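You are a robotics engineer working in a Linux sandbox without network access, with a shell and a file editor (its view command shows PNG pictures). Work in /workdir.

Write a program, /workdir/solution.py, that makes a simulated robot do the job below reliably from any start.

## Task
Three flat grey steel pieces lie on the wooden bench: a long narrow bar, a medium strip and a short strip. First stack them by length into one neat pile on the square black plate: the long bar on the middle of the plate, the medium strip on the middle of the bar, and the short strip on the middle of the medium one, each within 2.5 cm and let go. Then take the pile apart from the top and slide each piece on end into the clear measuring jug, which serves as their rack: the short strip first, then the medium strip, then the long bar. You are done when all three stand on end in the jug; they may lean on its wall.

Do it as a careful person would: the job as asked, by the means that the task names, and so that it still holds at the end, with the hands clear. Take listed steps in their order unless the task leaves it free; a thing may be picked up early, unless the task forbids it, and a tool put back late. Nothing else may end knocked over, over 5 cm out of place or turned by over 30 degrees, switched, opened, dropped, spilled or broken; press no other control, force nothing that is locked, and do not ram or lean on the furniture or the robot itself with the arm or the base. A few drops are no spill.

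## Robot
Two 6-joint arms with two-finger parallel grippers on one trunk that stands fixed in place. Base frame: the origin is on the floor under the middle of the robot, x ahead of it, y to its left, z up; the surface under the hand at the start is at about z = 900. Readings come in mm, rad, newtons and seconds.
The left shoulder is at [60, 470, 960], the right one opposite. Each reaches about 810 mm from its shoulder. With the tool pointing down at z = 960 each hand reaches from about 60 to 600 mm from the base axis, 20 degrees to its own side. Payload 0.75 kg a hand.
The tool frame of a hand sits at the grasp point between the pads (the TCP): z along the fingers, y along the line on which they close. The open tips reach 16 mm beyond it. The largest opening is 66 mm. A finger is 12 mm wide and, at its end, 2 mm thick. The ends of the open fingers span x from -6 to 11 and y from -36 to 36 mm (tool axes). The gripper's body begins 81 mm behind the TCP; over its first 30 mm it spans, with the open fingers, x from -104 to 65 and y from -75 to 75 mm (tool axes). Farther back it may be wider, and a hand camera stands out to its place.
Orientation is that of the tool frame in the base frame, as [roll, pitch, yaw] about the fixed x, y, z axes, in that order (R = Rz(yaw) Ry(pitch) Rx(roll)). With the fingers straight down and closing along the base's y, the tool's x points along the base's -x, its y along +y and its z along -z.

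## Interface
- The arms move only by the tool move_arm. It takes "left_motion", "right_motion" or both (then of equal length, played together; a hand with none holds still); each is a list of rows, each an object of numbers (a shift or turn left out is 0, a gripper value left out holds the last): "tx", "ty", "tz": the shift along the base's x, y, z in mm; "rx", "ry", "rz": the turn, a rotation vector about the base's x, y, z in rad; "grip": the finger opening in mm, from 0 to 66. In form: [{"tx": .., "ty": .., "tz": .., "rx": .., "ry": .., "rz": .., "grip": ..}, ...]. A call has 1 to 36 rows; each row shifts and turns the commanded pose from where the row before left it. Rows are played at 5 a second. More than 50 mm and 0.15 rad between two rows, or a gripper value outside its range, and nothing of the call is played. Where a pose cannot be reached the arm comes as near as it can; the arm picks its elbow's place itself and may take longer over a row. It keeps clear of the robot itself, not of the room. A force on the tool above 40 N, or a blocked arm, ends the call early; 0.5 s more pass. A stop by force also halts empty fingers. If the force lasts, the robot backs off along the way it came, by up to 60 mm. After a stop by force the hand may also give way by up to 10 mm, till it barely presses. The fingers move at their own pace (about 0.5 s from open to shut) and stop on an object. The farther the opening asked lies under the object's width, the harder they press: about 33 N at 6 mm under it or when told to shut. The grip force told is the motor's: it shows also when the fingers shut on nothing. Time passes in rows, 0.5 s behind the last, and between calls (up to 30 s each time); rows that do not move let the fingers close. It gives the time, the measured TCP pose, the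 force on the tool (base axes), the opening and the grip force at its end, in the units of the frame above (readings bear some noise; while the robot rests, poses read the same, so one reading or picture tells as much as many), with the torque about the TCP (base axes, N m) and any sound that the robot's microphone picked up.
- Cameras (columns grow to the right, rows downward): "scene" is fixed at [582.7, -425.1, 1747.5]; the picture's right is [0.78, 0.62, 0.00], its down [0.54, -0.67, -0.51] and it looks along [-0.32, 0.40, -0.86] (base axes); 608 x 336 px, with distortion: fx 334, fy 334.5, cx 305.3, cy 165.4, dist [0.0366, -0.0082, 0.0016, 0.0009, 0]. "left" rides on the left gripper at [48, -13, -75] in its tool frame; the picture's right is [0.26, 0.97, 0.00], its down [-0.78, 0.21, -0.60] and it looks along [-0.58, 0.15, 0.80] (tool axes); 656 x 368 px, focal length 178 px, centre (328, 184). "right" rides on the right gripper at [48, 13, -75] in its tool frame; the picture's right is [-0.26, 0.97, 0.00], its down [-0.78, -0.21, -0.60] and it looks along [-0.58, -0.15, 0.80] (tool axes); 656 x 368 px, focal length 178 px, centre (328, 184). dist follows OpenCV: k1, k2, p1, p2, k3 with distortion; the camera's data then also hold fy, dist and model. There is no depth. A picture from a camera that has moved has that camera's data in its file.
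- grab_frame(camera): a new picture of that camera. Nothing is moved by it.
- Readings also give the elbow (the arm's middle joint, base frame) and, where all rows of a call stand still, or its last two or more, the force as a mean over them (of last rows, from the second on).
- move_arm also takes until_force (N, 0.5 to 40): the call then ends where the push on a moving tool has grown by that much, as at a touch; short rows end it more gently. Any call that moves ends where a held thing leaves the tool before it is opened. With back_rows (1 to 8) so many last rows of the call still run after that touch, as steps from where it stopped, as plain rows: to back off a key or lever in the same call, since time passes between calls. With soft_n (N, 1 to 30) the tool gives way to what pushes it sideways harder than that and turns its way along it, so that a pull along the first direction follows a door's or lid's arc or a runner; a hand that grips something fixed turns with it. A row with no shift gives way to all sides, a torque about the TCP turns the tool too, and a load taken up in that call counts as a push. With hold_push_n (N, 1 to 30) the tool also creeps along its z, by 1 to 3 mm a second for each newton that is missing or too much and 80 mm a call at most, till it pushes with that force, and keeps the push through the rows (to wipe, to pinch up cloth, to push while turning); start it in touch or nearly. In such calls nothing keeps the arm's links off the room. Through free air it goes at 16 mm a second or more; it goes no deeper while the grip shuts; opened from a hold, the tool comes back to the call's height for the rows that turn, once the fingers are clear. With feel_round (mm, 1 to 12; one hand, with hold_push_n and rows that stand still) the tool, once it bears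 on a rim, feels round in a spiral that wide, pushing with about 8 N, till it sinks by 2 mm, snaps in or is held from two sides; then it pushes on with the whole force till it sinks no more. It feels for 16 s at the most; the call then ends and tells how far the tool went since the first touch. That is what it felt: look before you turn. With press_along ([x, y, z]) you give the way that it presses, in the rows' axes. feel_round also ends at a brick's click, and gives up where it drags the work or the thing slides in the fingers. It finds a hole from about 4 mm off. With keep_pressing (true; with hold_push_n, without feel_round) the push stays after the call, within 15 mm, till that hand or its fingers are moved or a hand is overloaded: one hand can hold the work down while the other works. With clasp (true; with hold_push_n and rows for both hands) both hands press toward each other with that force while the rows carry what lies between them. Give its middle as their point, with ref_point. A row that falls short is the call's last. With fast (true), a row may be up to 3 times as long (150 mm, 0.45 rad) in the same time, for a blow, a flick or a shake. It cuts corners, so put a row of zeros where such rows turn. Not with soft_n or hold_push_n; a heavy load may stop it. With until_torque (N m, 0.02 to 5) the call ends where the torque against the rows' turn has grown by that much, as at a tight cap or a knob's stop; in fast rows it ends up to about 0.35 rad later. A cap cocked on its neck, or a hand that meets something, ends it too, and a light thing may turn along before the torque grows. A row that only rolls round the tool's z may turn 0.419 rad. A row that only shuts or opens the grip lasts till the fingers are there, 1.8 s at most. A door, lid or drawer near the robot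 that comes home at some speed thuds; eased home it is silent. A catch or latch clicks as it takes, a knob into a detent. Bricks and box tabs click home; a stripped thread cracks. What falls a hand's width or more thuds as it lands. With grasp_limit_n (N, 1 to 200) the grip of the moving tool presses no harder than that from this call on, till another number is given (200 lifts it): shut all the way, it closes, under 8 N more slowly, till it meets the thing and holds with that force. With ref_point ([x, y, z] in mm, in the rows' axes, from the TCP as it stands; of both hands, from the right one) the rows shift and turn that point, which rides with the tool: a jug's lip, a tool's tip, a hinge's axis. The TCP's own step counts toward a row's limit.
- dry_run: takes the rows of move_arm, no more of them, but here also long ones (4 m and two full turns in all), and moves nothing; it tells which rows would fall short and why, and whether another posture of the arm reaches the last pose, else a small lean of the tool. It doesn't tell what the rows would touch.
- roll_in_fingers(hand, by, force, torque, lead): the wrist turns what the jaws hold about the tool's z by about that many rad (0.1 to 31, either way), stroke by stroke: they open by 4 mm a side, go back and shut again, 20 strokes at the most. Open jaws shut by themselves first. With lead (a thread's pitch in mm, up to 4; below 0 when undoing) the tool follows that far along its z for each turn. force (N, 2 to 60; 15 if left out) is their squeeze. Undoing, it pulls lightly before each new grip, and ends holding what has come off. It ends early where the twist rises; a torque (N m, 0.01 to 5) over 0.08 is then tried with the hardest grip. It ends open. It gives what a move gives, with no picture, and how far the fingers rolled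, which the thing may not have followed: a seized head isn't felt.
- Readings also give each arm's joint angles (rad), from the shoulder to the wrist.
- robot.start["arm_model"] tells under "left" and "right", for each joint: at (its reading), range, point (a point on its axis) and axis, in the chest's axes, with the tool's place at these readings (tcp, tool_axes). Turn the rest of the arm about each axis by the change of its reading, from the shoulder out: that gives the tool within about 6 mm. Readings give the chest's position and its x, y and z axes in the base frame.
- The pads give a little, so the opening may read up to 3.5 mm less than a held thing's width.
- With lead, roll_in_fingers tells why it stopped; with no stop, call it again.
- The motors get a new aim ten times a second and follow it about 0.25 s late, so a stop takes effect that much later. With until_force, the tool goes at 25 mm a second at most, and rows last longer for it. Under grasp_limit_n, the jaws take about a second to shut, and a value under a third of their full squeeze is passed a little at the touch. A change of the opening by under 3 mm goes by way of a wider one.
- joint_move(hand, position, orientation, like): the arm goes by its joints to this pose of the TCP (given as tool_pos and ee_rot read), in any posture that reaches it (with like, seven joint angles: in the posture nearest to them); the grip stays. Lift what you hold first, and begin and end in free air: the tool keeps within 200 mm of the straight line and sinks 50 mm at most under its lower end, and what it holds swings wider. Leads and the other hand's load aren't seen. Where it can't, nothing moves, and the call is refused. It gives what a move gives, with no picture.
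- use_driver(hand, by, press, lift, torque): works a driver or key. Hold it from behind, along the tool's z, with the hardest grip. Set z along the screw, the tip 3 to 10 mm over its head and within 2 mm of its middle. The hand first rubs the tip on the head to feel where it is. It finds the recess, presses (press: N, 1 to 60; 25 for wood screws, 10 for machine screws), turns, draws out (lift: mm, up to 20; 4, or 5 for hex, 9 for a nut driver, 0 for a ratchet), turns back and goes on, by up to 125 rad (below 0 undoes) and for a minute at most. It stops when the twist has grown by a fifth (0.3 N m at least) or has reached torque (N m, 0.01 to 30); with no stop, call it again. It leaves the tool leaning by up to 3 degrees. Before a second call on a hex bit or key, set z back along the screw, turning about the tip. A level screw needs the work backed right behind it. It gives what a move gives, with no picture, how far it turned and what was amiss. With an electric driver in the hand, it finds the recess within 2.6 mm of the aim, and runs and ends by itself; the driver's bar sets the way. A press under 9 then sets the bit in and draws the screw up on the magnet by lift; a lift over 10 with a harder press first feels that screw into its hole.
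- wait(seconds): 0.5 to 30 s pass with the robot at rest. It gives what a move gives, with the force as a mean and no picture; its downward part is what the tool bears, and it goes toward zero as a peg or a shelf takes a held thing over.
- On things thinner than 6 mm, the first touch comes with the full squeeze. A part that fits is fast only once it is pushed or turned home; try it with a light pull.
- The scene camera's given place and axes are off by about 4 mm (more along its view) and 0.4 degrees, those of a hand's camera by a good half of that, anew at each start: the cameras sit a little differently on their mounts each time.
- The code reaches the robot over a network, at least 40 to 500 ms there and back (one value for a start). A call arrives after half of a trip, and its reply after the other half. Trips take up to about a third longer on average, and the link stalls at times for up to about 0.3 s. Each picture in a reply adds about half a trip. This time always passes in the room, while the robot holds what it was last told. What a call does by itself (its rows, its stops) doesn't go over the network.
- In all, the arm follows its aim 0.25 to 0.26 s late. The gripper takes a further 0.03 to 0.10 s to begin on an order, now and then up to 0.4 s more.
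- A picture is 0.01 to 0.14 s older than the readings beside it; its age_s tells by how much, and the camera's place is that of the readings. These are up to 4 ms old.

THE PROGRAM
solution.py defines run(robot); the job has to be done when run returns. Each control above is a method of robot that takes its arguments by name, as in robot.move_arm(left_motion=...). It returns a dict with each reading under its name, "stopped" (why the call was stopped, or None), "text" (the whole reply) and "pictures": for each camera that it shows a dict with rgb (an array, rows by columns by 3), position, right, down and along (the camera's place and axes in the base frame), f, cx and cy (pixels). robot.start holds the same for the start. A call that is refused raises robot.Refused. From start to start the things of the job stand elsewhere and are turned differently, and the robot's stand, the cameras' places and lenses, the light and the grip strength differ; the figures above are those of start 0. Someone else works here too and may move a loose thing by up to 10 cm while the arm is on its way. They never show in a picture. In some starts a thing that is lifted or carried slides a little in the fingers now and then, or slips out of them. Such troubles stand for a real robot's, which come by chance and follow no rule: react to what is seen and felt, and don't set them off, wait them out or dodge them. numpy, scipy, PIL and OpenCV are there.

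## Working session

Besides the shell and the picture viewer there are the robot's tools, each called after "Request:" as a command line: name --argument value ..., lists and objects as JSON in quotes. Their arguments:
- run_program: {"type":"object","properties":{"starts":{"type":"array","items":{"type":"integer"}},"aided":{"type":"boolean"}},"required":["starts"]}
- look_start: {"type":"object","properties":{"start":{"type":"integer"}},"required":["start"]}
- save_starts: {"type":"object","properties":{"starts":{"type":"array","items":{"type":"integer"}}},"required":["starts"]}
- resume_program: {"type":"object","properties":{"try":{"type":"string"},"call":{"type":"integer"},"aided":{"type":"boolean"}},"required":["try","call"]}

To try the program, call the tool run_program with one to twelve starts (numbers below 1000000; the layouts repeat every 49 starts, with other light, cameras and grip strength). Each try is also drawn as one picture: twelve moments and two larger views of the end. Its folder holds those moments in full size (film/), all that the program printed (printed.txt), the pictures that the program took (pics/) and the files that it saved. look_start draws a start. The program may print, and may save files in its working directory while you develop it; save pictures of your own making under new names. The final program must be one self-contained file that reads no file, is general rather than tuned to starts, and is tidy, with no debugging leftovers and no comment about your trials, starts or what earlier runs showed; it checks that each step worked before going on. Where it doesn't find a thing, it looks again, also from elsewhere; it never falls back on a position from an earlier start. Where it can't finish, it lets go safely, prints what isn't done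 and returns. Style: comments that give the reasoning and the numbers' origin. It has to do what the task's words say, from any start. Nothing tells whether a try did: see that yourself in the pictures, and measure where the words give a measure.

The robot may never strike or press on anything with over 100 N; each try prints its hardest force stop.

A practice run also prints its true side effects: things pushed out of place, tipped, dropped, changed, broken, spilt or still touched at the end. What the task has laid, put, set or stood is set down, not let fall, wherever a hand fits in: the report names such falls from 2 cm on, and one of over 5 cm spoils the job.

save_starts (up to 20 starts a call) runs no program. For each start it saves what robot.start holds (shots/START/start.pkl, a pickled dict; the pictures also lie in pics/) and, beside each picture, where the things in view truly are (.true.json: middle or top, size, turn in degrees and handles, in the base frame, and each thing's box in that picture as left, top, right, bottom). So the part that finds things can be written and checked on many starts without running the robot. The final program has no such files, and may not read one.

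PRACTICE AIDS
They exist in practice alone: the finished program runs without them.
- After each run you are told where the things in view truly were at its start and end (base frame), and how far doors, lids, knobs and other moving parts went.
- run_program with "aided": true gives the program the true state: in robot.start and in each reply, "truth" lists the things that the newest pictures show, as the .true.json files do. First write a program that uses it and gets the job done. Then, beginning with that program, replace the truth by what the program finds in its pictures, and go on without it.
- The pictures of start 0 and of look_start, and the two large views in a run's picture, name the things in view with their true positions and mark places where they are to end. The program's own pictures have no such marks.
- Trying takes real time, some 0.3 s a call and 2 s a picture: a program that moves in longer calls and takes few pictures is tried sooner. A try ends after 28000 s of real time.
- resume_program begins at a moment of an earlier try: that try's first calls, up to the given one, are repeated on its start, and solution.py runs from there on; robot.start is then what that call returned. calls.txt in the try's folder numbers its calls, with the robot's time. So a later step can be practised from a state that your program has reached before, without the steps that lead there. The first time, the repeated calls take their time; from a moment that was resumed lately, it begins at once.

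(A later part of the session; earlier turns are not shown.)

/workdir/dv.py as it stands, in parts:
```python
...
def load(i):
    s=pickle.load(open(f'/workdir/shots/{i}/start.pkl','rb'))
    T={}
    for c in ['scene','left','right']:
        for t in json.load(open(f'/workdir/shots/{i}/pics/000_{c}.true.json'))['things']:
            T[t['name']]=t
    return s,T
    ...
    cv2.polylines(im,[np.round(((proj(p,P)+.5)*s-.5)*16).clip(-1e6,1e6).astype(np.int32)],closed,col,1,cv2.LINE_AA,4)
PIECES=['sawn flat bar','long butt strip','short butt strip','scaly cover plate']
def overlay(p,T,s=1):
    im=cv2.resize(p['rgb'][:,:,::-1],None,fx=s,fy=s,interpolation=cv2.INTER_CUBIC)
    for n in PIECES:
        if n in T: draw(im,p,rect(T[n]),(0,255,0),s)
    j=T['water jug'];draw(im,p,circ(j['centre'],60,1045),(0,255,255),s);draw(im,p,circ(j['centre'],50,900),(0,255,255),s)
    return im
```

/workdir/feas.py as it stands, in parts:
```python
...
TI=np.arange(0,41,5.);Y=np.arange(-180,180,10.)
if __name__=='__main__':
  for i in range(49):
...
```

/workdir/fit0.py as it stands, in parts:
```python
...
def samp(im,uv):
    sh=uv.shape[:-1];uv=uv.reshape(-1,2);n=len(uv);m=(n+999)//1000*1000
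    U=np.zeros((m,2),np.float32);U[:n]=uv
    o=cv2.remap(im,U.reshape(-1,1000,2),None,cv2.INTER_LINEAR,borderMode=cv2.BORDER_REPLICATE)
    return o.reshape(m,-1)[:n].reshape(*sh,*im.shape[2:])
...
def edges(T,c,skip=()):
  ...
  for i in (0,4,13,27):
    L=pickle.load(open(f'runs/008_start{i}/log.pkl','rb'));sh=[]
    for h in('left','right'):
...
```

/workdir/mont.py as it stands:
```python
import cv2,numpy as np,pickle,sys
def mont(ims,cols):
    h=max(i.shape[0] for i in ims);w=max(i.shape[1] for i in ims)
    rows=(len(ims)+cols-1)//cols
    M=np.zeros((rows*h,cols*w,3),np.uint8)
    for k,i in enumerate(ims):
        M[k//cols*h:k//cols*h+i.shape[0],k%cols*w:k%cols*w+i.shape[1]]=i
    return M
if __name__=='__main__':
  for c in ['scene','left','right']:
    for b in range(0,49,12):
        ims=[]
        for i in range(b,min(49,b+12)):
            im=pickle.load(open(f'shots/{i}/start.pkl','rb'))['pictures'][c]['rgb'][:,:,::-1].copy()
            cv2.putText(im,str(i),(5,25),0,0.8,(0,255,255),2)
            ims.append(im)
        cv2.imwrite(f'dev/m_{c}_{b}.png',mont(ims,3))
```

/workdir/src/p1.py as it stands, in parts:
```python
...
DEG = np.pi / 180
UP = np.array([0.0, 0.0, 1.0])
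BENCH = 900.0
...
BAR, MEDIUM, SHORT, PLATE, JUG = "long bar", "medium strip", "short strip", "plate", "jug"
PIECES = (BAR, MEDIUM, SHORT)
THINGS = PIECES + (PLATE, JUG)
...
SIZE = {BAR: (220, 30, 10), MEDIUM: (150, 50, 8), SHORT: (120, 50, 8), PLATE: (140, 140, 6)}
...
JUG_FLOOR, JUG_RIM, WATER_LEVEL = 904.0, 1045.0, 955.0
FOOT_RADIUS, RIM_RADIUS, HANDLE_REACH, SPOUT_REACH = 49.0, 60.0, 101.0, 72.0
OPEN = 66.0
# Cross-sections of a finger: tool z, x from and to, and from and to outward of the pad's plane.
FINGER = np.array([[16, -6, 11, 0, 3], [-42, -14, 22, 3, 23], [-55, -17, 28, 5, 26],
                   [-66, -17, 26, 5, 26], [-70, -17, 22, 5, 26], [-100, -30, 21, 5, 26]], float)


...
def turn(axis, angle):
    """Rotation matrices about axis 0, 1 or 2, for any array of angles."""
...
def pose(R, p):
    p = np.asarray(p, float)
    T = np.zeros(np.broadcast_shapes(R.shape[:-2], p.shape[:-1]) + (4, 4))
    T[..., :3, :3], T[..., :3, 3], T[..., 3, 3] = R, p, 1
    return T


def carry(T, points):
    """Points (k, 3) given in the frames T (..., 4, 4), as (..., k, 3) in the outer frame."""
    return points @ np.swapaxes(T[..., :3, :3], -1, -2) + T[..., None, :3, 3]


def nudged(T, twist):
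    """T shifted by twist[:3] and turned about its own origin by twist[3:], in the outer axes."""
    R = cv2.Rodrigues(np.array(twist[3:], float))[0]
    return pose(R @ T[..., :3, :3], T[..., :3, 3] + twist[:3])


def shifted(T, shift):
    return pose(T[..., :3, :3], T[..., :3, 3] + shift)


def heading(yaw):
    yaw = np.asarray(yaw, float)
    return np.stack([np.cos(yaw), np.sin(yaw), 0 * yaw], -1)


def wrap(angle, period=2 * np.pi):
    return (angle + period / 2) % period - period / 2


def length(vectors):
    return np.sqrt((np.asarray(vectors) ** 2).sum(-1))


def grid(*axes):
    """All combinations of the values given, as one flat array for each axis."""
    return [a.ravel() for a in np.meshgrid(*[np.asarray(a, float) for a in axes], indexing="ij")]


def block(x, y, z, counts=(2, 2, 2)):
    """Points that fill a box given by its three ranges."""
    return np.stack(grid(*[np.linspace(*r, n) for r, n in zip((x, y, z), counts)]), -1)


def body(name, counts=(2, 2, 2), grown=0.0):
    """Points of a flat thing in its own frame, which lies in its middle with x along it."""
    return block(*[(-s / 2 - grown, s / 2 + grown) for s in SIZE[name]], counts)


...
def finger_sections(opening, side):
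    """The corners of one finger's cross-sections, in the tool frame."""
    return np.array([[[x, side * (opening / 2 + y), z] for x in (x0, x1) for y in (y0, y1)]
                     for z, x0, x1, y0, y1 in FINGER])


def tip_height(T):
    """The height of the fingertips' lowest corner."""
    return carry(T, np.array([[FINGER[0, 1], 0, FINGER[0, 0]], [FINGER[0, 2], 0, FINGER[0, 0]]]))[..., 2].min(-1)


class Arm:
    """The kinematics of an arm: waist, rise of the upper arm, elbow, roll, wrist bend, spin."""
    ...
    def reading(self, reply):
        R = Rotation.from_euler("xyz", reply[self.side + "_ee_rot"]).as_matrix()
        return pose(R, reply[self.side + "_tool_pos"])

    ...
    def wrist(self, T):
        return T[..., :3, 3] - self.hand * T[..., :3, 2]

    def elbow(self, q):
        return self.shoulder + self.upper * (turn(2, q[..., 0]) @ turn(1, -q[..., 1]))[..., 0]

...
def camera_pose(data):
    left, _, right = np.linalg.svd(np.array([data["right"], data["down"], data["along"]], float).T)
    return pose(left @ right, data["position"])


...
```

View /workdir/dev/a.png

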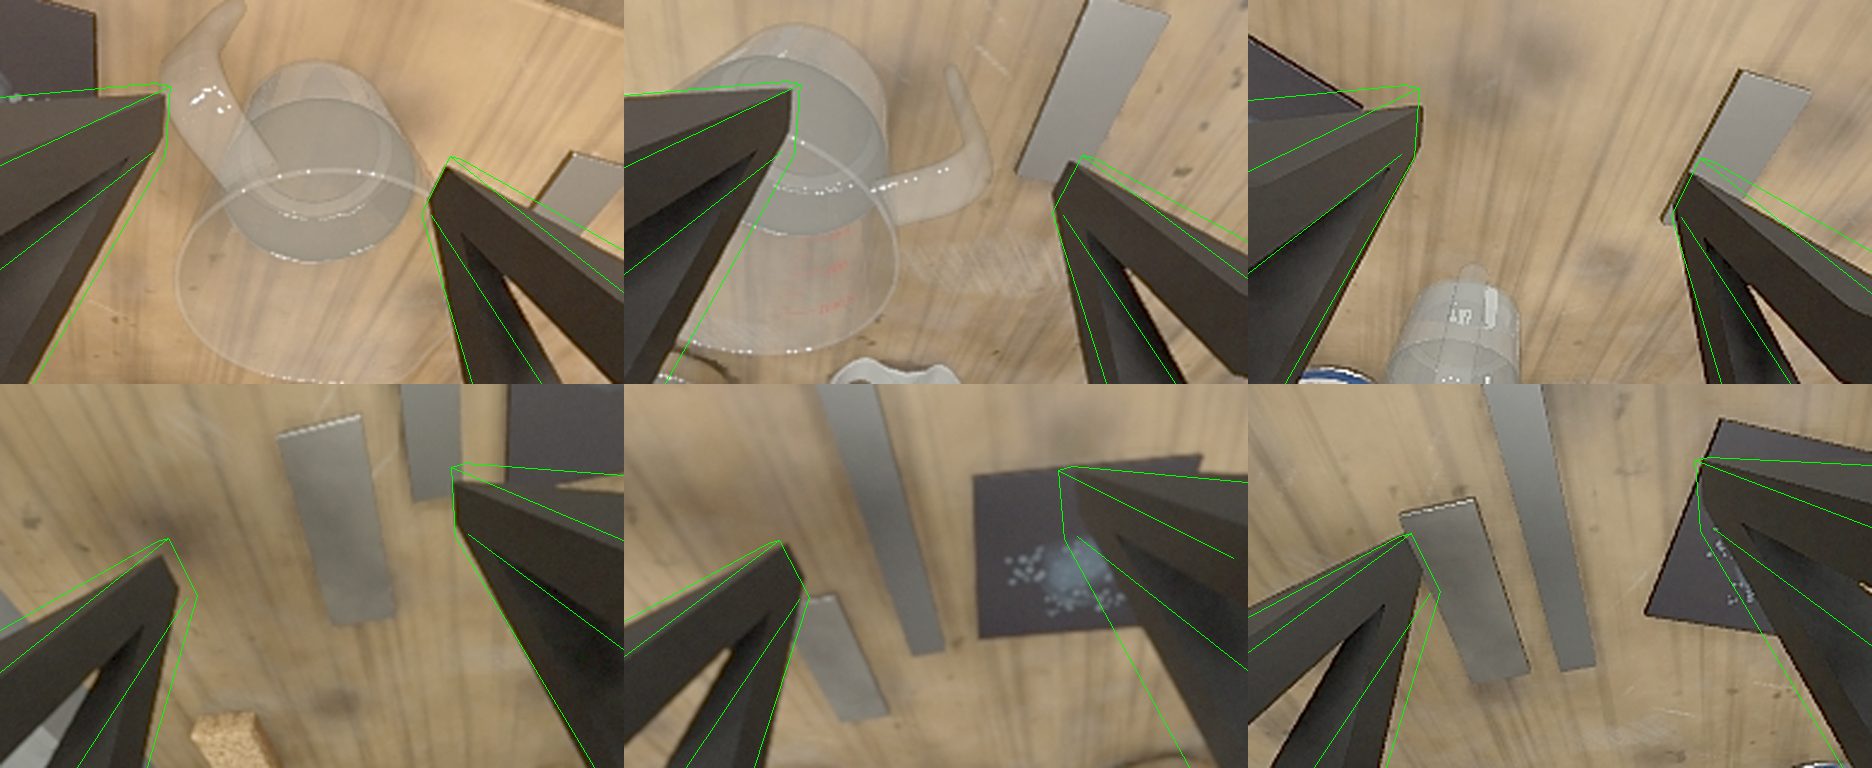

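```bash
cd /workdir && cat > ft.py <<'EOF'
"""finger silhouette fit over all start pictures"""
exec(open('src/p1.py').read())
from dv import load,mont
from fit0 import samp
from scipy.optimize import least_squares
np.set_printoptions(precision=2,suppress=True,linewidth=200)
def lines(g,w):
    tx0,tx1,tz,ty1,x0,x1,y0,y1=g;out=[]
    for sd in(-1,1):
        f=lambda x,y,z:np.array([x,sd*(w/2+y),z])
        mid=f(3,8,-5)
        for a,b in((f(tx1,ty1,tz),f(x1,y1,-20)),(f(tx1,0,tz),f(tx0,0,tz)),(f(tx0,0,tz),f(x0,y0,-20))):
            out.append((a,b,mid))
    return out
def pj(p,T,P):
    Q=carry(np.linalg.inv(T),P);return Q[...,:2]/Q[...,2:]*p['f']+[p['cx'],p['cy']]
ts=np.array([.15,.35,.6,.85])
def geo(p,T,g,w):
    U=[];N=[];D=[]
    for a,b,m in lines(g,w):
        uv=pj(p,T,a+ts[:,None]*(b-a));d=uv[-1]-uv[0];d/=length(d);n=np.array([-d[1],d[0]]);n*=np.sign((uv[0]-pj(p,T,m[None])[0])@n)
        U.append(uv);N+=[n]*4;D+=[d]*4
    return np.vstack(U),np.array(N),np.array(D)
g=np.array([-6,11,16,2,-11,17.5,2,15.]);data=[]
for h in('left','right'):
    for i in range(49):
        s,_=load(i);a=Arm(h,s);p=s['pictures'][h]
        data.append(dict(h=h,i=i,p=p,T=a.mount,w=s[h+'_gripper_width'],x=np.zeros(6),lum=cv2.GaussianBlur(p['rgb'].astype(np.float32).mean(2),(0,0),.6)))
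for it,r in enumerate((10,6,4,3,2,2,2)):
    A=[];b=[]
    for d in data:
        T=nudged(d['T'],d['x']);U,N,D=geo(d['p'],T,g,d['w']);o=np.arange(-r-1,r+1.01,.25)
        pr=samp(d['lum'],U[:,None,None]+o[None,:,None,None]*N[:,None,None]+np.array([-1.5,0,1.5])[None,None,:,None]*D[:,None,None]).mean(2)
        gr=pr[:,8:]-pr[:,:-8];gr=gr*(pr[:,:-8]<60);k=gr.argmax(1);ii=np.arange(len(k));ok=(k>0)&(k<gr.shape[1]-1)&(gr[ii,k]>15);k=k.clip(1,gr.shape[1]-2)
        y0,y1,y2=gr[ii,k-1],gr[ii,k],gr[ii,k+1];off=o[4:-4][k]+.125*(y0-y2)/np.minimum(y0-2*y1+y2,-1e-6);tg=U+off[:,None]*N
        f=lambda x,g:((geo(d['p'],nudged(d['T'],x),g,d['w'])[0]-tg)*N).sum(1)*ok
        pri=np.array([2.3]*3+[.0045]*3)
        sol=least_squares(lambda x:np.r_[f(x,g)/.3,x/pri],d['x'],x_scale=pri,loss='soft_l1');d['x']=sol.x;d['r']=f(sol.x,g);d['ok']=ok
        if it>1:
            Jx=np.array([(f(sol.x+e*pri*.01,g)-d['r'])/.01 for e in np.eye(6)]).T;Jg=np.array([(f(sol.x,g+e*.02)-d['r'])/.02 for e in np.eye(8)]).T
            C=Jx@Jx.T+np.diag(.09*(1+(d['r']/.4)**2));Lc=np.linalg.inv(np.linalg.cholesky(C));A.append(Lc@Jg);b.append(Lc@(-d['r']+Jx@(sol.x/pri)))
    if A:
        A.append(np.diag(1/np.array([.5,.5,.3,2,3,3,3,3])));b.append((np.array([-6,11,16,2,-11,17.5,2,15.])-g)/np.array([.5,.5,.3,2,3,3,3,3]))
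        g=g+np.linalg.lstsq(np.vstack(A),np.concatenate(b),rcond=None)[0]
    X=np.array([d['x'] for d in data]);R=np.array([d['r'] for d in data]);print(r,g,'x mean',X.mean(0)[:3],'sd',X.std(0)[:3],np.degrees(X.std(0)[3:]),'res',np.median(abs(R[R!=0])),np.mean([d['ok'].mean() for d in data]))
print(np.array([np.median(R[:49,j][R[:49,j]!=0]) for j in range(24)]))
for sl in(slice(0,49),slice(49,98)):
    told=np.array([d['T'][:3,3] for d in data[sl]]);tr=told+X[sl,:3];print(told.mean(0),told.std(0),tr.mean(0),tr.std(0),np.abs(X[sl,:3]).max(0))
EOF
python3 ft.py
```

```text
10 [ -6.   11.   16.    2.  -11.   17.5   2.   15. ] x mean [-0.19  0.7   1.08] sd [2.13 2.13 3.1 ] [0.49 0.83 0.87] res 0.9848796895621263 0.8133503401360543
6 [ -6.   11.   16.    2.  -11.   17.5   2.   15. ] x mean [-0.28  0.77  0.9 ] sd [2.18 2.17 3.42] [0.39 0.76 0.92] res 0.9295492939036973 0.8380102040816328
4 [ -4.39   8.64  15.6    3.74 -10.86  16.04   1.67  17.65] x mean [-0.39  0.85  0.18] sd [2.26 2.21 3.59] [0.42 0.8  0.82] res 0.4746771774066518 0.7504251700680271
3 [ -3.33   8.7   15.7    1.69 -11.37  15.81   1.85  17.22] x mean [0.09 0.64 0.44] sd [2.15 1.92 3.25] [0.3  0.13 0.67] res 0.3051168428003541 0.6415816326530612
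2 [ -2.29   8.26  15.95   2.06 -12.77  15.61   2.56  17.03] x mean [-0.07  0.68  0.2 ] sd [2.21 1.8  3.2 ] [0.22 0.13 0.43] res 0.22983422012842375 0.7491496598639454
2 [ -1.85   8.03  16.15   2.17 -14.03  15.41   3.2   17.31] x mean [-0.08  0.7  -0.09] sd [2.27 1.75 3.26] [0.21 0.12 0.3 ] res 0.16233721878129975 0.8129251700680271
2 [ -1.75   7.99  16.2    2.05 -14.25  15.39   3.31  17.19] x mean [-0.17  0.7  -0.16] sd [2.33 1.74 3.27] [0.18 0.11 0.27] res 0.09403048359703013 0.8329081632653059
[-0.    0.04  0.02  0.04 -0.02 -0.04 -0.01 -0.11  0.09  0.06  0.07  0.05  0.1   0.08  0.03 -0.   -0.07 -0.07 -0.07 -0.02  0.15  0.14  0.08  0.03]
[ 47.62 -12.58 -75.32] [0.5  0.45 0.18] [ 47.33 -11.86 -75.1 ] [2.14 1.51 2.43] [5.2  3.82 6.34]
[ 47.86  12.66 -75.71] [1.22 1.19 0.22] [ 47.8   13.33 -76.25] [2.22 1.51 3.87] [ 7.27  5.22 15.76]
```

```bash
cd /workdir && python3 - <<'EOF'
s=open('src/p1.py').read()
s=s.replace('''FINGER = np.array([[16, -6, 11, 0, 3], [-42, -14, 22, 3, 23], [-55, -17, 28, 5, 26],
                   [-66, -17, 26, 5, 26], [-70, -17, 22, 5, 26], [-100, -30, 21, 5, 26]], float)
''','''FINGER = np.array([[16, -2, 8, 0, 2], [-20, -12, 16, 1, 17], [-42, -14, 22, 3, 23],
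                   [-55, -17, 28, 5, 26], [-70, -17, 24, 5, 26], [-100, -30, 21, 5, 26]], float)
# The outline of an open fingertip as its own camera sees it: tool x, outward of the pad, tool z.
FINGERTIP = np.array([[15.4, 17.2, -20], [8, 2, 16.2], [8, 0, 16.2], [-1.8, 0, 16.2], [-14.3, 3.3, -20]])
''')
s=s.replace('''    return carry(T, np.array([[FINGER[0, 1], 0, FINGER[0, 0]], [FINGER[0, 2], 0, FINGER[0, 0]]]))[..., 2].min(-1)
''','''    return carry(T, FINGERTIP[2:4])[..., 2].min(-1)
''')
open('src/p1.py','w').write(s)
EOF
cat > src/p2.py <<'EOF'


# ------------------------------------------------------------------------------------ seeing

def sample(image, pixels):
    """The image's values at pixels (..., 2), interpolated."""
    flat = np.asarray(pixels, np.float32).reshape(-1, 2)
    padded = np.zeros((-(-max(len(flat), 1) // 1024) * 1024, 2), np.float32)  # OpenCV wants short rows
    padded[:len(flat)] = flat
    values = cv2.remap(image, padded.reshape(-1, 1024, 2), None, cv2.INTER_LINEAR,
                       borderMode=cv2.BORDER_REPLICATE)
    return values.reshape(len(padded), -1)[:len(flat)].reshape(pixels.shape[:-1] + image.shape[2:])


def tint(rgb):
    return np.log((rgb[..., 0] + 4) / (rgb[..., 2] + 4))


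def shade(rgb):
    return np.log(rgb.mean(-1) + 10)


class Picture:
    """One picture, with the hand's pose, opening and load if a hand's camera took it."""

    def __init__(self, source, data, opening=OPEN, held=None):
        self.source, self.opening, self.held = source, opening, held
        self.told = camera_pose(data)
        self.focal = np.array([data["f"], data.get("fy", data["f"])], float)
        self.centre = np.array([data["cx"], data["cy"]], float)
        self.distortion = data.get("dist")
        self.rgb = cv2.GaussianBlur(np.asarray(data["rgb"], np.float32), (0, 0), 0.6)
        self.wood = 0.0

    def pixels(self, camera, points):
        local = (points - camera[:3, 3]) @ camera[:3, :3]
        # Points behind the camera or far to its side land well outside the picture.
        xy = local[..., :2] / np.maximum(local[..., 2:], 0.02 * length(local)[..., None])
        if self.distortion is not None:
            k1, k2, p1, p2, k3 = self.distortion
            x, y = xy[..., 0], xy[..., 1]
            r2 = np.minimum(x * x + y * y, 1.5)
            gain = 1 + r2 * (k1 + r2 * (k2 + r2 * k3))
            xy = np.stack([x * gain + 2 * p1 * x * y + p2 * (r2 + 2 * x * x),
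                           y * gain + 2 * p2 * x * y + p1 * (r2 + 2 * y * y)], -1)
        return xy * self.focal + self.centre

    def blind(self, camera, shapes, margin):
        """1 on the picture's border and within `margin` pixels of the convex shapes, else 0."""
        mask = np.zeros(self.rgb.shape[:2], np.uint8)
        for points in shapes:
            if ((points - camera[:3, 3]) @ camera[:3, 2]).max() > 0:
                cv2.fillConvexPoly(mask, cv2.convexHull(self.pixels(camera, points).astype(np.int32)), 1)
        mask = cv2.dilate(mask, np.ones((2 * margin + 1,) * 2, np.uint8))
        mask[:2] = mask[-2:] = mask[:, :2] = mask[:, -2:] = 1
        return mask.astype(np.float32)

    def grey(self, rgb):
        """0 for wood, 1 for steel, water and the plate.

        Steel may look anything from dark to white, but its tint stays about 0.7 under the wood's,
        whatever the light's colour.
        """
        return np.clip((self.wood - tint(rgb) - 0.18) / 0.25, 0, 1)

    def grey_edge(self, inner, outer):
        """1 where something grey ends, either on wood or on another shade of grey."""
        a, b = self.grey(inner), self.grey(outer)
        return a - b + a * b * 0.8 * np.clip(np.abs(shade(outer) - shade(inner)) / 0.25, 0, 1)

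    @staticmethod
    def black_edge(inner, outer):
        return np.clip((shade(outer) - shade(inner)) / 0.8, 0, 1) * (inner.mean(-1) < 70)

    @staticmethod
    def any_edge(inner, outer):
        return np.clip(np.hypot(shade(outer) - shade(inner), tint(outer) - tint(inner)) / 0.3, 0, 1)

    def snap(self, pixels, normals, reach, contrast, blind):
        """Find short edges near where they are expected, along their normals.

        `pixels` (n, k, 2) lie along each edge. Returns each edge's offset in pixels, its contrast,
        and whether it is in view.
        """
        offsets = np.arange(-reach - 4, reach + 4.01, 0.5)
        probes = pixels[:, None] + offsets[:, None, None] * normals[:, None, None]
        profile = sample(self.rgb, probes).mean(2)
        hidden = sample(blind, probes).max(2) > 0.2
        rows, near = np.arange(len(pixels))[:, None], slice(8, -8)
        # First by the kind of edge, 1.5 px to either side; of equal ones the nearest wins.
        strength = np.where(hidden[:, 4:-12] | hidden[:, 12:-4], 0,
                            contrast(profile[:, 5:-11], profile[:, 11:-5]))
        smooth = cv2.blur(strength.astype(np.float32), (3, 1))
        best = 8 + np.argmax(smooth - 0.2 * np.abs(offsets[near]) / reach, 1)[:, None]
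        # Then to a part of a pixel, where the colour changes fastest from the one side's to the other's.
        mix = np.stack([profile.mean(-1), 2 * (profile[..., 0] - profile[..., 2])], -1)
        change = mix[rows, best + 5] - mix[rows, best - 5]
        around = best + np.arange(-3, 4)
        slope = ((mix[rows, around + 1] - mix[rows, around - 1]) * change).sum(-1)
        weight = np.maximum(slope - 0.5 * slope.max(1, keepdims=True), 0) + 1e-9
        return ((weight * offsets[around]).sum(1) / weight.sum(1), strength[rows, best - 8][:, 0],
                ~hidden[:, len(offsets) // 2 - 5:len(offsets) // 2 + 6].any(1))


class Outline:
    """Short stretches of a thing's edges, in the thing's own frame."""

    def __init__(self, name, lines, contrast, step):
        """`lines` holds each edge's two ends and a direction out of the thing."""
        self.name, self.contrast = name, contrast
        points, outward, edge = [], [], []
        for index, (a, b, out) in enumerate(lines):
            count = max(1, round(length(b - a) / step))
            shares = np.linspace(0, 1, 4 * count + 4)[2:-2].reshape(count, 4, 1)
            points.append(a + shares * (b - a))
            outward += [out] * count
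            edge += [index] * count
        self.points, self.outward, self.edge = np.concatenate(points), np.array(outward), np.array(edge)

    def seen(self, picture, camera, frame):
        """The stretches' pixels and their outward normals in the picture."""
        points = carry(frame, self.points)
        pixels = picture.pixels(camera, points)
        along = pixels[:, -1] - pixels[:, 0]
        normals = along[:, ::-1] * [-1, 1] / (length(along)[:, None] + 1e-9)
        out = picture.pixels(camera, points[:, 0] + self.outward @ frame[:3, :3].T) - pixels[:, 0]
        return pixels, normals * np.sign((out * normals).sum(1))[:, None]


def rectangle(name, heights):
    """The four edges of a flat thing, far end first, at the given heights in its frame."""
    half = np.array(SIZE[name]) / 2
    lines = []
    for out, z in zip(heading(np.arange(4) * np.pi / 2), heights):
        middle, across = out * half + UP * z, np.cross(UP, out) * half
        lines.append((middle - across, middle + across, out))
    return lines


def jug_radius(z):
    return FOOT_RADIUS + (RIM_RADIUS - FOOT_RADIUS) * (z - BENCH) / (JUG_RIM - BENCH)


def ring(radius, z, count=16):
    return heading(np.arange(count) * 2 * np.pi / count) * radius + UP * z


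def water_outline(eye, count):
    """The silhouette of the jug's water for cameras at `eye` (..., 3) from the jug's axis.

    The glass itself hardly shows. Returns points (..., count, 3) and the directions out of it.
    """
    out = ring(1.0, 0.0, count)
    top, foot = ring(jug_radius(WATER_LEVEL) - 1, WATER_LEVEL, count), ring(FOOT_RADIUS, BENCH, count)
    eye = eye[..., None, :]
    shadow = eye + (top - eye) * (eye[..., 2:] - BENCH) / (eye[..., 2:] - WATER_LEVEL)
    return np.where(((shadow - foot) * out).sum(-1, keepdims=True) > 0, top, foot), out


class World:
    """Where the things are and how the cameras and arms err, as one Gaussian estimate."""

    def __init__(self, arms):
        self.arms = arms
        # Standard deviations. An arm errs by offsets of its joints (mostly the wrist's), by a
        # shift as a whole, and by a rest that changes as it moves; its camera sits a little off.
        spreads = {"scene": [5.0] * 3 + [0.007] * 3}
        for side in arms:
            spreads[side, "joints"] = [0.015, 0.012, 0.015, 0.05, 0.04, 0.05]
            spreads[side, "shift"] = [8.0] * 3
            spreads[side, "rest"] = [2.0] * 3 + [0.005] * 3
            spreads[side, "mount"] = [2.3] * 3 + [0.0045] * 3
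        spreads.update({name: [1.0] * 3 for name in THINGS})
        ends = np.cumsum([len(s) for s in spreads.values()])
        self.slot = {key: np.arange(end - len(s), end) for (key, s), end in zip(spreads.items(), ends)}
        self.spread = np.concatenate(list(spreads.values()))
        self.state, self.covariance = np.zeros(len(self.spread)), np.diag(self.spread ** 2)
        self.lying = {}      # known things, each after those it lies on: its height and slopes
        self.readings = {}   # each arm's pose as last read
        self.looked_from = {}
        self.handle = None   # the heading of the jug's handle

    # -- poses

    def true_pose(self, side, reading, state=None):
        state, arm = self.state if state is None else state, self.arms[side]
        T = arm.tool(arm.joints(reading) + state[self.slot[side, "joints"]])
        return nudged(shifted(T, state[self.slot[side, "shift"]]), state[self.slot[side, "rest"]])

    def joints(self, side, T):
        """The joint readings at which the hand truly is at the poses T."""
        T = shifted(nudged(T, -self.state[self.slot[side, "rest"]]), -self.state[self.slot[side, "shift"]])
        return self.arms[side].joints(T) - self.state[self.slot[side, "joints"]]

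    def camera(self, picture, state=None):
        state, side = self.state if state is None else state, picture.source
        if side == "scene":
            return nudged(picture.told, state[self.slot[side]])
        mount = self.arms[side].mount
        return (self.true_pose(side, picture.told @ np.linalg.inv(mount), state)
                @ nudged(mount, state[self.slot[side, "mount"]]))

    def tool(self, picture, state=None):
        side = picture.source
        return self.true_pose(side, picture.told @ np.linalg.inv(self.arms[side].mount), state)

    def place(self, name):
        """A thing's x, y and yaw."""
        return self.state[self.slot[name]].copy()

    def frame(self, name, state=None):
        x, y, yaw = (self.state if state is None else state)[self.slot[name]]
        if name == JUG:
            return pose(np.eye(3), [x, y, 0])
        return self.lying_frame(name, (x, y, yaw), self.lying[name])

    @staticmethod
    def lying_frame(name, place, rest):
        R = turn(2, place[2]) @ turn(1, -rest[1]) @ turn(0, rest[2])
        return pose(R, [place[0], place[1], rest[0] + SIZE[name][2] / 2])

    def flat_things(self, but=()):
        return [name for name in self.lying if name != JUG and name not in but]

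    def gap(self, name, points):
        """How far points lie outside a flat thing, seen from above; below 0 inside it."""
        x, y, yaw = self.place(name)
        beyond = np.abs((points[..., :2] - [x, y]) @ turn(2, yaw)[:2, :2]) - np.array(SIZE[name][:2]) / 2
        return length(np.maximum(beyond, 0)) + np.minimum(beyond.max(-1), 0)

    def ground(self, points, but=(), margin=0.0):
        """The height of what lies at, or within `margin` of, the points."""
        height = np.full(points.shape[:-1], BENCH)
        for name in self.flat_things(but):
            top = self.lying[name][0] + SIZE[name][2]
            height = np.where(self.gap(name, points) < margin, np.maximum(height, top), height)
        return height

    def resting(self, name, place):
        """How a flat thing comes to rest there: as low as what lies under it allows."""
        local = body(name, (23, 5, 1), -2.0)
        heights = self.ground(carry(pose(turn(2, place[2]), [*place[:2], 0]), local), [name])
        if name == PLATE or np.ptp(heights) == 0:
            return np.array([BENCH if name == PLATE else heights[0], 0, 0])
        return linprog([1, 0, 0], -np.c_[np.ones(len(local)), local[:, :2]], -heights, bounds=(None, None)).x

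    def put(self, name, place, spread=6.0):
        """Forget where a thing was, and take it to be at `place` within `spread`."""
        slot = self.slot[name]
        self.state[slot] = place
        self.covariance[slot] = self.covariance[:, slot] = 0
        self.covariance[slot, slot] = np.square([spread, spread, spread / 100])
        self.lying[name] = None if name == JUG else self.resting(name, place)

    def lying_on(self, name):
        """The pieces that lie on a flat thing."""
        order = self.flat_things()
        return [other for other in order[order.index(name) + 1:] if other != PLATE
                and self.lying[other][0] > self.lying[name][0] + 1
                and self.gap(name, carry(self.frame(other), body(other, (12, 3, 1)))).min() < -2]

    # -- what a picture can show

    def arm_shapes(self, side):
        """Convex shapes that enclose an arm."""
        arm, T = self.arms[side], self.true_pose(side, self.readings[side])
        joints = [arm.shoulder - 60 * UP, arm.elbow(arm.joints(T)), arm.wrist(T)]
        ball = np.concatenate([ring(42, 0, 8), ring(30, 30, 4), ring(30, -30, 4)])
        links = [np.concatenate([a + ball, b + ball]) for a, b in zip(joints, joints[1:])]
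        return links + [carry(T, part) for part in (
            block((-35, 35), (-75, 75), (-70, -120)), block((-104, 65), (-32, 32), (-60, -215)),
            np.concatenate([finger_sections(OPEN, s)[:4].reshape(-1, 3) for s in (-1, 1)]))]

    def blind(self, picture, name, state=None):
        """Where in the picture the robot or other things may hide the named thing."""
        camera = self.camera(picture, state)
        shapes = [s for side in self.arms if side != picture.source for s in self.arm_shapes(side)]
        if picture.source != "scene":
            tool = self.tool(picture, state)
            for side in (-1, 1):
                sections = carry(tool, finger_sections(picture.opening, side))
                shapes += [np.concatenate(pair) for pair in zip(sections, sections[1:])]
            if picture.held:
                shapes.append(carry(tool @ picture.held.frame, body(picture.held.name, (12, 2, 2), 2.0)))
        mask = picture.blind(camera, shapes, 4)
        shapes = []
        if name != JUG and JUG in self.lying:
            shapes.append(carry(self.frame(JUG, state), np.concatenate(
                [ring(jug_radius(z), z) for z in (BENCH, WATER_LEVEL)])))
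        if name in self.flat_things():
            shapes += [carry(self.frame(other, state), body(other)) for other in self.lying_on(name)]
        return np.maximum(mask, picture.blind(camera, shapes, 1))

    def outline(self, picture, name):
        eye = np.linalg.inv(self.frame(name))[:3] @ self.camera(picture)[:, 3]
        if name == JUG:
            corners, out = water_outline(eye, 32)
            lines = [(corners[k - 1], corners[k], out[k]) for k in range(32)
                     if corners[k - 1, 2] == corners[k, 2]]
            return Outline(name, lines, picture.grey_edge, 50)
        # A piece's sides mirror the wood, so its top ends the grey; the plate is dark all over.
        top = SIZE[name][2] / 2
        heights = [-top if name == PLATE and (eye - a) @ out > 0 else top
                   for a, _, out in rectangle(name, [top] * 4)]
        return Outline(name, rectangle(name, heights), picture.grey_edge, 20)

    @staticmethod
    def fingertips(picture):
        lines = []
        for side in (-1, 1):
            corners = (FINGERTIP + [0, picture.opening / 2, 0]) * [1, side, 1]
            lines += [(corners[k], corners[k + 1], corners[k:k + 2].mean(0) - corners.mean(0)) for k in (0, 2, 3)]
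        return Outline(None, lines, picture.black_edge, 12)

    def view(self, picture, outline, state):
        frame = self.frame(outline.name, state) if outline.name else self.tool(picture, state)
        return outline.seen(picture, self.camera(picture, state), frame)

    def sensitivity(self, picture, outlines, state):
        """How the stretches' middles move in the picture with each number of the state."""
        def middles(state):
            camera = self.camera(picture, state)
            frames = [self.frame(o.name, state) if o.name else self.tool(picture, state) for o in outlines]
            return picture.pixels(camera, np.concatenate(
                [carry(f, o.points.mean(1)) for f, o in zip(frames, outlines)]))

        sources = [picture.source] + [o.name for o in outlines]
        base = middles(state)
        rates = np.zeros(base.shape + state.shape)
        for key, slot in self.slot.items():
            if key in sources or key[0] in sources:
                for i in slot:
                    rates[..., i] = (middles(state + 1e-4 * (np.arange(len(state)) == i)) - base) / 1e-4
        return rates

    # -- learning from pictures

    def prepare(self, picture):
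        """Let the estimate age since the last look, and read the wood's tint off the picture."""
        side = picture.source
        if side != "scene":
            last = self.looked_from.get(side, picture.told)
            self.looked_from[side] = picture.told
            moved = length(picture.told[:3, 3] - last[:3, 3]) + 200 * length((picture.told - last)[:3, :3].ravel())
            kept, slot = np.exp(-(moved + 5) / 400), self.slot[side, "rest"]
            self.state[slot] *= kept
            self.covariance[slot] *= kept
            self.covariance[:, slot] *= kept
            self.covariance[slot, slot] += (1 - kept ** 2) * self.spread[slot] ** 2
        x, y = grid(np.arange(310, 700, 8), np.arange(-450, 450, 8))
        points = np.stack([x, y, 0 * x + BENCH], -1)
        pixels = picture.pixels(self.camera(picture), points)
        free = (sample(self.blind(picture, None), pixels) < 0.2) & (self.ground(points, margin=10) == BENCH)
        picture.wood = np.percentile(tint(sample(picture.rgb, pixels[free]) if free.sum() > 30 else picture.rgb), 60)

    def align(self, picture):
        """A first guess of the state that brings the known outlines onto the picture's edges.

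        It tries a grid over the three ways in which the outlines are least certain to lie.
        """
        blind = self.blind(picture, None)
        outlines = [self.outline(picture, name) for name in self.lying]
        if not outlines:
            return self.state
        views = [self.view(picture, o, self.state) for o in outlines]
        pixels, normals = np.concatenate([v[0].mean(1) for v in views]), np.concatenate([v[1] for v in views])
        shown = sample(blind, pixels) < 0.2
        if shown.sum() < 6:
            return self.state
        values, vectors = np.linalg.eigh(self.covariance)
        root = vectors * np.sqrt(np.maximum(values, 0))
        rates = self.sensitivity(picture, outlines, self.state)[shown] @ root
        _, sizes, ways = np.linalg.svd(rates.reshape(-1, len(root)) / np.sqrt(shown.sum()), full_matrices=False)
        steps = np.stack(grid(*[np.linspace(-3, 3, 1 + 2 * int(min(s + 0.7, 13))) if s > 0.3 else [0]
                                for s in sizes[:3]]), -1)
        tried = pixels[shown] + np.einsum("nij,kj->kni", rates @ ways[:3].T, steps)
        inner, outer = tried - 2.5 * normals[shown], tried + 2.5 * normals[shown]
        contrast = picture.grey_edge(sample(picture.rgb, inner), sample(picture.rgb, outer))
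        contrast = np.where(sample(blind, inner) + sample(blind, outer) < 0.2, contrast, 0.3)
        best = np.argmax(contrast.sum(1) - 0.3 * (steps ** 2).sum(1))
        return self.state + root @ (steps[best] @ ways[:3])

    def refine(self, picture, state):
        """Fit the estimate to the picture's edges, beginning at `state`.

        Returns, for each thing that is in view, the share of its outline that was found.
        """
        outlines = [self.outline(picture, name) for name in self.lying]
        if picture.source != "scene" and picture.opening > OPEN - 3:
            outlines.append(self.fingertips(picture))
        found, covariance = {}, self.covariance
        for reach in (8, 5, 3, 2):
            used, offsets, normals, groups, chosen, found = [], [], [], [], [], {}
            for outline in outlines:
                pixels, normal = self.view(picture, outline, state)
                blind = self.blind(picture, outline.name, state) if outline.name else picture.blind(None, [], 0)
                offset, strength, shown = picture.snap(pixels, normal, reach, outline.contrast, blind)
                shown &= length(pixels[:, -1] - pixels[:, 0]) > 1.5
                good = shown & (strength > 0.45)
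                if shown.sum() >= 4:
                    found[outline.name] = good.sum() / shown.sum()
                if found.get(outline.name, 0) >= 0.5:
                    used.append(outline)
                    chosen.append(good)
                    offsets.append(offset)
                    normals.append(normal)
                    groups.append(100 * len(used) + outline.edge * (outline.name != JUG))
            if not used:
                break
            good = np.concatenate(chosen)
            offsets, normals, groups = (np.concatenate(v)[good] for v in (offsets, normals, groups))
            H = np.einsum("ni,nij->nj", normals, self.sensitivity(picture, used, state)[good])
            innovation = offsets + H @ (state - self.state)
            # A stretch is good to half a pixel, and those of one edge share as much again.
            # Those that the fit leaves far off count for less.
            shared = H @ self.covariance @ H.T + 0.4 ** 2 * (groups[:, None] == groups)
            left = offsets * 0.5
            for _ in range(4):
                inverse = np.linalg.inv(shared + np.diag(0.5 ** 2 * (1 + (left / (0.25 * reach)) ** 2) ** 2))
                gain = self.covariance @ H.T @ inverse
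                state = self.state + gain @ innovation
                left = innovation - H @ (state - self.state)
            covariance = self.covariance - gain @ H @ self.covariance
        if used:
            self.state, self.covariance = state, (covariance + covariance.T) / 2
        return found

    def feel(self, side, height):
        """Learn from a touch that the fingertips are at this height, within a millimetre."""
        def tips(state):
            return tip_height(self.true_pose(side, self.readings[side], state))

        H = np.array([tips(self.state + 1e-4 * e) - tips(self.state) for e in np.eye(len(self.state))]) / 1e-4
        gain = self.covariance @ H / (H @ self.covariance @ H + 1.0)
        self.state = self.state + gain * (height - tips(self.state))
        self.covariance = self.covariance - np.outer(gain, H @ self.covariance)
EOF
cat > t1.py <<'EOF'
exec(open('src/p1.py').read());exec(open('src/p2.py').read())
import pickle,time,sys
from dv import load,mont
np.set_printoptions(precision=1,suppress=True,linewidth=200)
TN={BAR:'sawn flat bar',MEDIUM:'long butt strip',SHORT:'short butt strip',PLATE:'scaly cover plate',JUG:'water jug'}
def tplace(T,n):
    t=T[TN[n]];c=np.array(t['centre'],float);a=np.radians(t['yaw'])
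    if n==JUG:c=c-14.5*heading(a)
    return np.array([c[0],c[1],a])
def show(w,pic,s=1):
    im=cv2.resize(pic.rgb[:,:,::-1].clip(0,255).astype(np.uint8),None,fx=s,fy=s,interpolation=cv2.INTER_CUBIC)
    for n in list(w.lying)+([None] if pic.source!='scene' else []):
        o=w.outline(pic,n) if n else w.fingertips(pic);px,nr=w.view(pic,o,w.state);off,st,sh=pic.snap(px,nr,2,o.contrast,w.blind(pic,n) if n else pic.blind(None,[],0))
        for p,a,b in zip(px,st,sh):
            if b: cv2.polylines(im,[np.round(((p+.5)*s-.5)*16).astype(np.int32)],False,(0,255,0) if a>.45 else (0,0,255),1,cv2.LINE_AA,4)
    return im
def errs(w,T): return ' '.join(f"{n[:3]}{(lambda d:np.r_[d[:2],wrap(d[2],np.pi/(2 if n==PLATE else 1))/DEG*(n!=JUG)])(w.place(n)-tplace(T,n))}" for n in w.lying)
if __name__=='__main__':
  ims=[]
  for i in (0,4,13,27):
    s,_=load(i);L=pickle.load(open(f'runs/008_start{i}/log.pkl','rb'));w=World({h:Arm(h,s) for h in('left','right')})
    for n in (PLATE,JUG)+PIECES: w.put(n,tplace(L[0]['T'],n)+[3,-3,.02])
    for k,l in enumerate(L):
        t0=time.time();w.readings={h:a.reading(l['state']) for h,a in w.arms.items()}
        pic=Picture(l['cam'],l['pic'],l['state'].get(l['cam']+'_gripper_width',66));w.prepare(pic);c0=w.camera(pic);f=w.refine(pic,w.align(pic));c1=w.camera(pic)
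        if k%4==0 or k<2: print(i,l['cam'][0],'d',(c1-c0)[:3,3],'%.1f'%(length((c1-c0)[:3,:3].ravel())/1.41/DEG),{(n or 'f')[:3]:round(float(v),1) for n,v in f.items()},errs(w,l['T']),'%.1fs'%(time.time()-t0))
        if k in(0,1,14) and i!=4: ims.append(show(w,pic))
  cv2.imwrite('dev/a.png',mont([cv2.resize(m,(656,368)) for m in ims],3))
EOF
python3 t1.py
```

```text
0 s d [ 0.9  0.5 -0.5] 0.2 {'pla': 1.0, 'lon': 1.0, 'med': 1.0, 'sho': 1.0} pla[ 3.3 -3.   0.2] jug[ 3. -3.  0.] lon[ 2.6 -2.7  0.2] med[ 3.2 -2.1  0.3] sho[ 1.6 -5.   1.1] 0.3s
0 l d [ 0.3  2.4 -1.9] 1.8 {'pla': 1.0, 'jug': 0.6, 'lon': 1.0, 'med': 1.0, 'sho': 1.0, 'f': 1.0} pla[ 1.8 -2.6  0.2] jug[12.4 -6.2  0. ] lon[ 1.2 -2.6  0.3] med[ 2.  -1.7  0.4] sho[-1.  -3.2  1. ] 0.8s
0 l d [-1.4 -3.4 -0.7] 0.2 {'pla': 1.0, 'jug': 0.8, 'lon': 1.0, 'f': 1.0} pla[ 1.8 -2.5  0.2] jug[12.1 -5.8  0. ] lon[ 1.1 -3.   0.4] med[ 2.1 -1.6  0.5] sho[-1.5 -2.6  1.1] 0.2s
0 l d [-1.9 -2.6 -3.1] 0.2 {'pla': 1.0, 'jug': 0.5, 'lon': 1.0, 'med': 0.8, 'sho': 1.0, 'f': 0.9} pla[ 1.7 -2.4  0.1] jug[11.9 -5.8  0. ] lon[ 1.1 -2.6  0.4] med[ 2.2 -1.4  0.4] sho[-1.  -1.7  1. ] 0.3s
0 l d [-1.3  0.8 -2. ] 0.1 {'pla': 1.0, 'jug': 0.8, 'lon': 1.0, 'med': 0.9, 'f': 1.0} pla[ 1.7 -2.4  0.1] jug[11.8 -5.7  0. ] lon[ 1.1 -2.8  0.4] med[ 2.1 -1.4  0.5] sho[-1.3 -1.6  1. ] 0.3s
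0 r d [-2.6  3.7 -1.4] 0.9 {'pla': 1.0, 'lon': 1.0, 'med': 1.0, 'sho': 1.0, 'f': 1.0} pla[ 0.8 -2.3 -0.1] jug[11.8 -5.1  0. ] lon[-0.2 -2.8  0.1] med[ 0.2 -1.8  0.3] sho[-0.6 -1.6  0.8] 0.4s
0 r d [-1.1  2.  -1. ] 0.3 {'pla': 1.0, 'lon': 1.0, 'med': 1.0, 'f': 0.9} pla[ 0.8 -2.3 -0.1] jug[11.8 -5.1  0. ] lon[-0.1 -2.9  0.1] med[ 0.2 -1.9  0.2] sho[-0.3 -1.7  0.8] 0.3s
0 r d [-0.2  1.5  0.4] 0.1 {'pla': 1.0, 'jug': 0.2, 'lon': 1.0, 'med': 1.0, 'sho': 1.0, 'f': 1.0} pla[ 0.8 -2.3 -0.1] jug[11.8 -5.2  0. ] lon[-0.1 -2.8  0.1] med[ 0.1 -2.   0.2] sho[-0.2 -1.6  0.6] 0.3s
4 s d [-1.   0.5  3. ] 0.3 {'pla': 1.0, 'lon': 1.0, 'med': 1.0, 'sho': 1.0} pla[ 3.  -4.2  0.3] jug[ 3. -3.  0.] lon[ 4.2 -2.1  0.3] med[ 2.7 -3.3 -0.5] sho[ 3.5 -3.1  0. ] 0.2s
4 l d [ 1.8 -2.4  1.1] 1.3 {'pla': 1.0, 'jug': 0.5, 'lon': 1.0, 'med': 1.0, 'sho': 1.0, 'f': 1.0} pla[ 3.4 -3.8  0.3] jug[ 3. -3.  0.] lon[ 3.4 -2.4  0.1] med[ 2.9 -4.5 -0.4] sho[ 3.9 -2.4  0.1] 0.7s
4 l d [ 1.1 -0.1 -0.4] 0.5 {'pla': 1.0, 'jug': 0.5, 'lon': 1.0, 'med': 0.8, 'sho': 1.0, 'f': 1.0} pla[ 3.6 -3.9  0.3] jug[ 3. -3.  0.] lon[ 2.8 -2.1 -0. ] med[ 2.5 -4.  -0.2] sho[ 3.3 -2.3  0.1] 0.3s
4 l d [ 0.1  0.8 -1.3] 0.1 {'pla': 1.0, 'jug': 0.5, 'lon': 1.0, 'sho': 1.0, 'f': 1.0} pla[ 4.4 -3.4  0.3] jug[-2.  -6.6  0. ] lon[ 3.4 -1.7 -0.1] med[ 3.5 -4.  -0.3] sho[ 4.4 -1.8  0. ] 0.3s
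4 l d [0.  1.6 1. ] 0.2 {'pla': 1.0, 'jug': 0.2, 'lon': 1.0, 'med': 0.9, 'f': 1.0} pla[ 4.4 -3.5  0.3] jug[-1.7 -6.7  0. ] lon[ 3.3 -2.1 -0.1] med[ 3.3 -3.5 -0.2] sho[ 4.3 -1.6  0. ] 0.3s
4 r d [1.4 1.3 0.2] 0.1 {'pla': 1.0, 'jug': 0.4, 'lon': 1.0, 'med': 1.0, 'sho': 0.8, 'f': 1.0} pla[ 5.1 -2.8  0.5] jug[-1.4 -6.6  0. ] lon[ 4.4 -2.1  0.1] med[ 4.7 -2.2  0.1] sho[ 4.2 -0.9  0.2] 0.3s
4 r d [-0.5  1.7 -0.2] 0.2 {'pla': 1.0, 'jug': 0.1, 'lon': 1.0, 'med': 1.0, 'sho': 0.9, 'f': 1.0} pla[ 5.2 -2.7  0.5] jug[-1.4 -6.6  0. ] lon[ 4.4 -2.3  0.1] med[ 4.8 -2.3  0.1] sho[ 4.2 -0.9  0.2] 0.3s
4 r d [ 0.   0.1 -0.7] 0.1 {'pla': 1.0, 'jug': 0.5, 'lon': 1.0, 'med': 1.0, 'f': 1.0} pla[ 5.2 -2.7  0.5] jug[-1.4 -6.4  0. ] lon[ 4.4 -2.6  0.1] med[ 4.7 -2.4  0.1] sho[ 4.2 -0.8  0.2] 0.4s
13 s d [ 2.8 -0.6  0.1] 0.2 {'pla': 1.0, 'jug': 0.8, 'lon': 1.0, 'med': 1.0, 'sho': 1.0} pla[ 3.9 -3.5 -0.1] jug[-3.3 -4.7  0. ] lon[ 3.5 -1.6  0.3] med[ 2.7 -1.1  0.4] sho[ 4.2 -3.1  0. ] 0.2s
13 l d [ 1.4 -4.2  2.4] 0.5 {'pla': 0.9, 'jug': 0.5, 'lon': 1.0, 'med': 0.9, 'f': 1.0} pla[ 3.8 -3.7 -0.1] jug[-3.4 -4.8  0. ] lon[ 3.6 -1.8  0.3] med[ 2.7 -1.3  0.3] sho[ 4.1 -3.3  0. ] 0.5s
13 l d [-0.   1.4  0.9] 0.3 {'pla': 1.0, 'jug': 0.3, 'lon': 1.0, 'med': 1.0, 'f': 0.9} pla[ 2.5 -3.9  0. ] jug[-1.7 -4.2  0. ] lon[ 2.9 -2.   0.2] med[ 2.4 -1.9  0.1] sho[ 5.4 -3.1  0.2] 0.4s
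13 l d [ 1.4 -0.2  1.1] 0.2 {'pla': 1.0, 'jug': 0.6, 'lon': 1.0, 'f': 1.0} pla[ 2.3 -3.8  0.1] jug[-1.3 -4.3  0. ] lon[ 2.8 -2.   0.2] med[ 2.1 -2.   0.1] sho[ 5.7 -3.1  0.2] 0.3s
13 l d [-0.2 -1.3 -0.1] 0.3 {'pla': 1.0, 'jug': 0.7, 'lon': 1.0, 'med': 1.0, 'sho': 0.8, 'f': 1.0} pla[ 1.9 -4.1  0.2] jug[-1.  -4.2  0. ] lon[ 2.6 -2.5  0.2] med[ 1.6 -3.1  0.1] sho[ 6.  -3.1  0.3] 0.3s
13 r d [ 0.3 -0.3  0.3] 0.1 {'pla': 1.0, 'jug': 0.5, 'lon': 1.0, 'f': 1.0} pla[ 2.1 -3.9  0.2] jug[-0.7 -3.8  0. ] lon[ 2.6 -3.1  0.5] med[ 1.6 -3.5  0.7] sho[ 6.3 -2.7  0.3] 0.3s
13 r d [-1.1 -1.5 -1.3] 0.1 {'pla': 1.0, 'jug': 1.0, 'lon': 1.0, 'med': 1.0, 'f': 1.0} pla[ 2.  -3.7  0.1] jug[-0.5 -3.5  0. ] lon[ 2.  -3.2  0.4] med[ 1.1 -3.6  0.6] sho[ 6.6 -2.5  0.2] 0.4s
13 r d [-0.6  1.2  0.2] 0.2 {'pla': 1.0, 'jug': 0.5, 'lon': 1.0, 'med': 1.0, 'sho': 1.0, 'f': 1.0} pla[ 2.2 -3.8  0.1] jug[-0.4 -3.5  0. ] lon[ 2.3 -3.6  0.4] med[ 1.5 -4.   0.6] sho[ 6.5 -2.4  0.2] 0.4s
27 s d [ 1.2 -1.1  1.3] 0.4 {'pla': 1.0, 'jug': 0.7, 'lon': 1.0, 'med': 1.0, 'sho': 1.0} pla[ 3.1 -1.  -0.1] jug[  0.1 -12.4   0. ] lon[ 3.5 -1.  -0. ] med[3.9 0.3 0.3] sho[2.7 0.7 0.2] 0.2s
27 l d [-5.8 12.2  6.7] 4.2 {'pla': 1.0, 'jug': 0.1, 'sho': 1.0, 'f': 1.0} pla[ 3.3 -1.6 -0.4] jug[  0.1 -13.    0. ] lon[ 3.6 -1.4 -0.1] med[ 4.  -0.1  0.2] sho[2.7 0.  0.2] 0.6s
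27 l d [1.4 4.9 0.4] 0.5 {'pla': 1.0, 'jug': 0.8, 'lon': 1.0, 'med': 1.0, 'f': 1.0} pla[ 3.9 -2.1 -0.3] jug[  1.  -11.3   0. ] lon[ 2.8 -1.6 -0.1] med[ 2.9 -1.  -0.4] sho[3.  0.3 0.2] 0.3s
27 l d [-0.   0.1  0.6] 0.3 {'pla': 0.9, 'jug': 0.5, 'lon': 1.0, 'med': 1.0, 'f': 1.0} pla[ 4.1 -2.2 -0.2] jug[  0.9 -11.5   0. ] lon[ 2.6 -1.4 -0.2] med[ 3.1 -0.3 -0.5] sho[2.9 0.2 0.2] 0.3s
27 l d [ 1.4  0.9 -0.4] 0.3 {'pla': 1.0, 'jug': 0.3, 'lon': 1.0, 'med': 1.0, 'sho': 1.0, 'f': 1.0} pla[ 4.2 -2.2 -0.1] jug[  0.8 -11.6   0. ] lon[ 2.5 -1.5 -0.2] med[ 3.1 -0.8 -0.4] sho[2.6 0.1 0.3] 0.3s
27 r d [-0.3 -2.   0.9] 0.2 {'pla': 1.0, 'lon': 1.0, 'sho': 1.0, 'f': 1.0} pla[ 4.9 -1.1 -0. ] jug[  1.2 -10.6   0. ] lon[ 3.6 -1.4 -0.2] med[ 4.1 -0.9 -0.3] sho[2.9 1.  0.4] 0.2s
27 r d [-0.1  0.5 -1.1] 0.2 {'pla': 1.0, 'jug': 0.0, 'lon': 1.0, 'med': 1.0, 'sho': 1.0, 'f': 1.0} pla[ 5.2 -1.   0. ] jug[  1.3 -10.6   0. ] lon[ 4.  -1.8 -0.1] med[ 4.4 -1.5 -0.3] sho[2.8 1.  0.4] 0.3s
27 r d [-0.1  0.7 -0.5] 0.0 {'pla': 1.0, 'jug': 0.0, 'lon': 1.0, 'med': 1.0, 'f': 1.0} pla[ 5.3 -1.   0.1] jug[  1.3 -10.6   0. ] lon[ 4.1 -2.1 -0. ] med[ 4.5 -2.  -0.3] sho[2.8 1.  0.4] 0.2s
```

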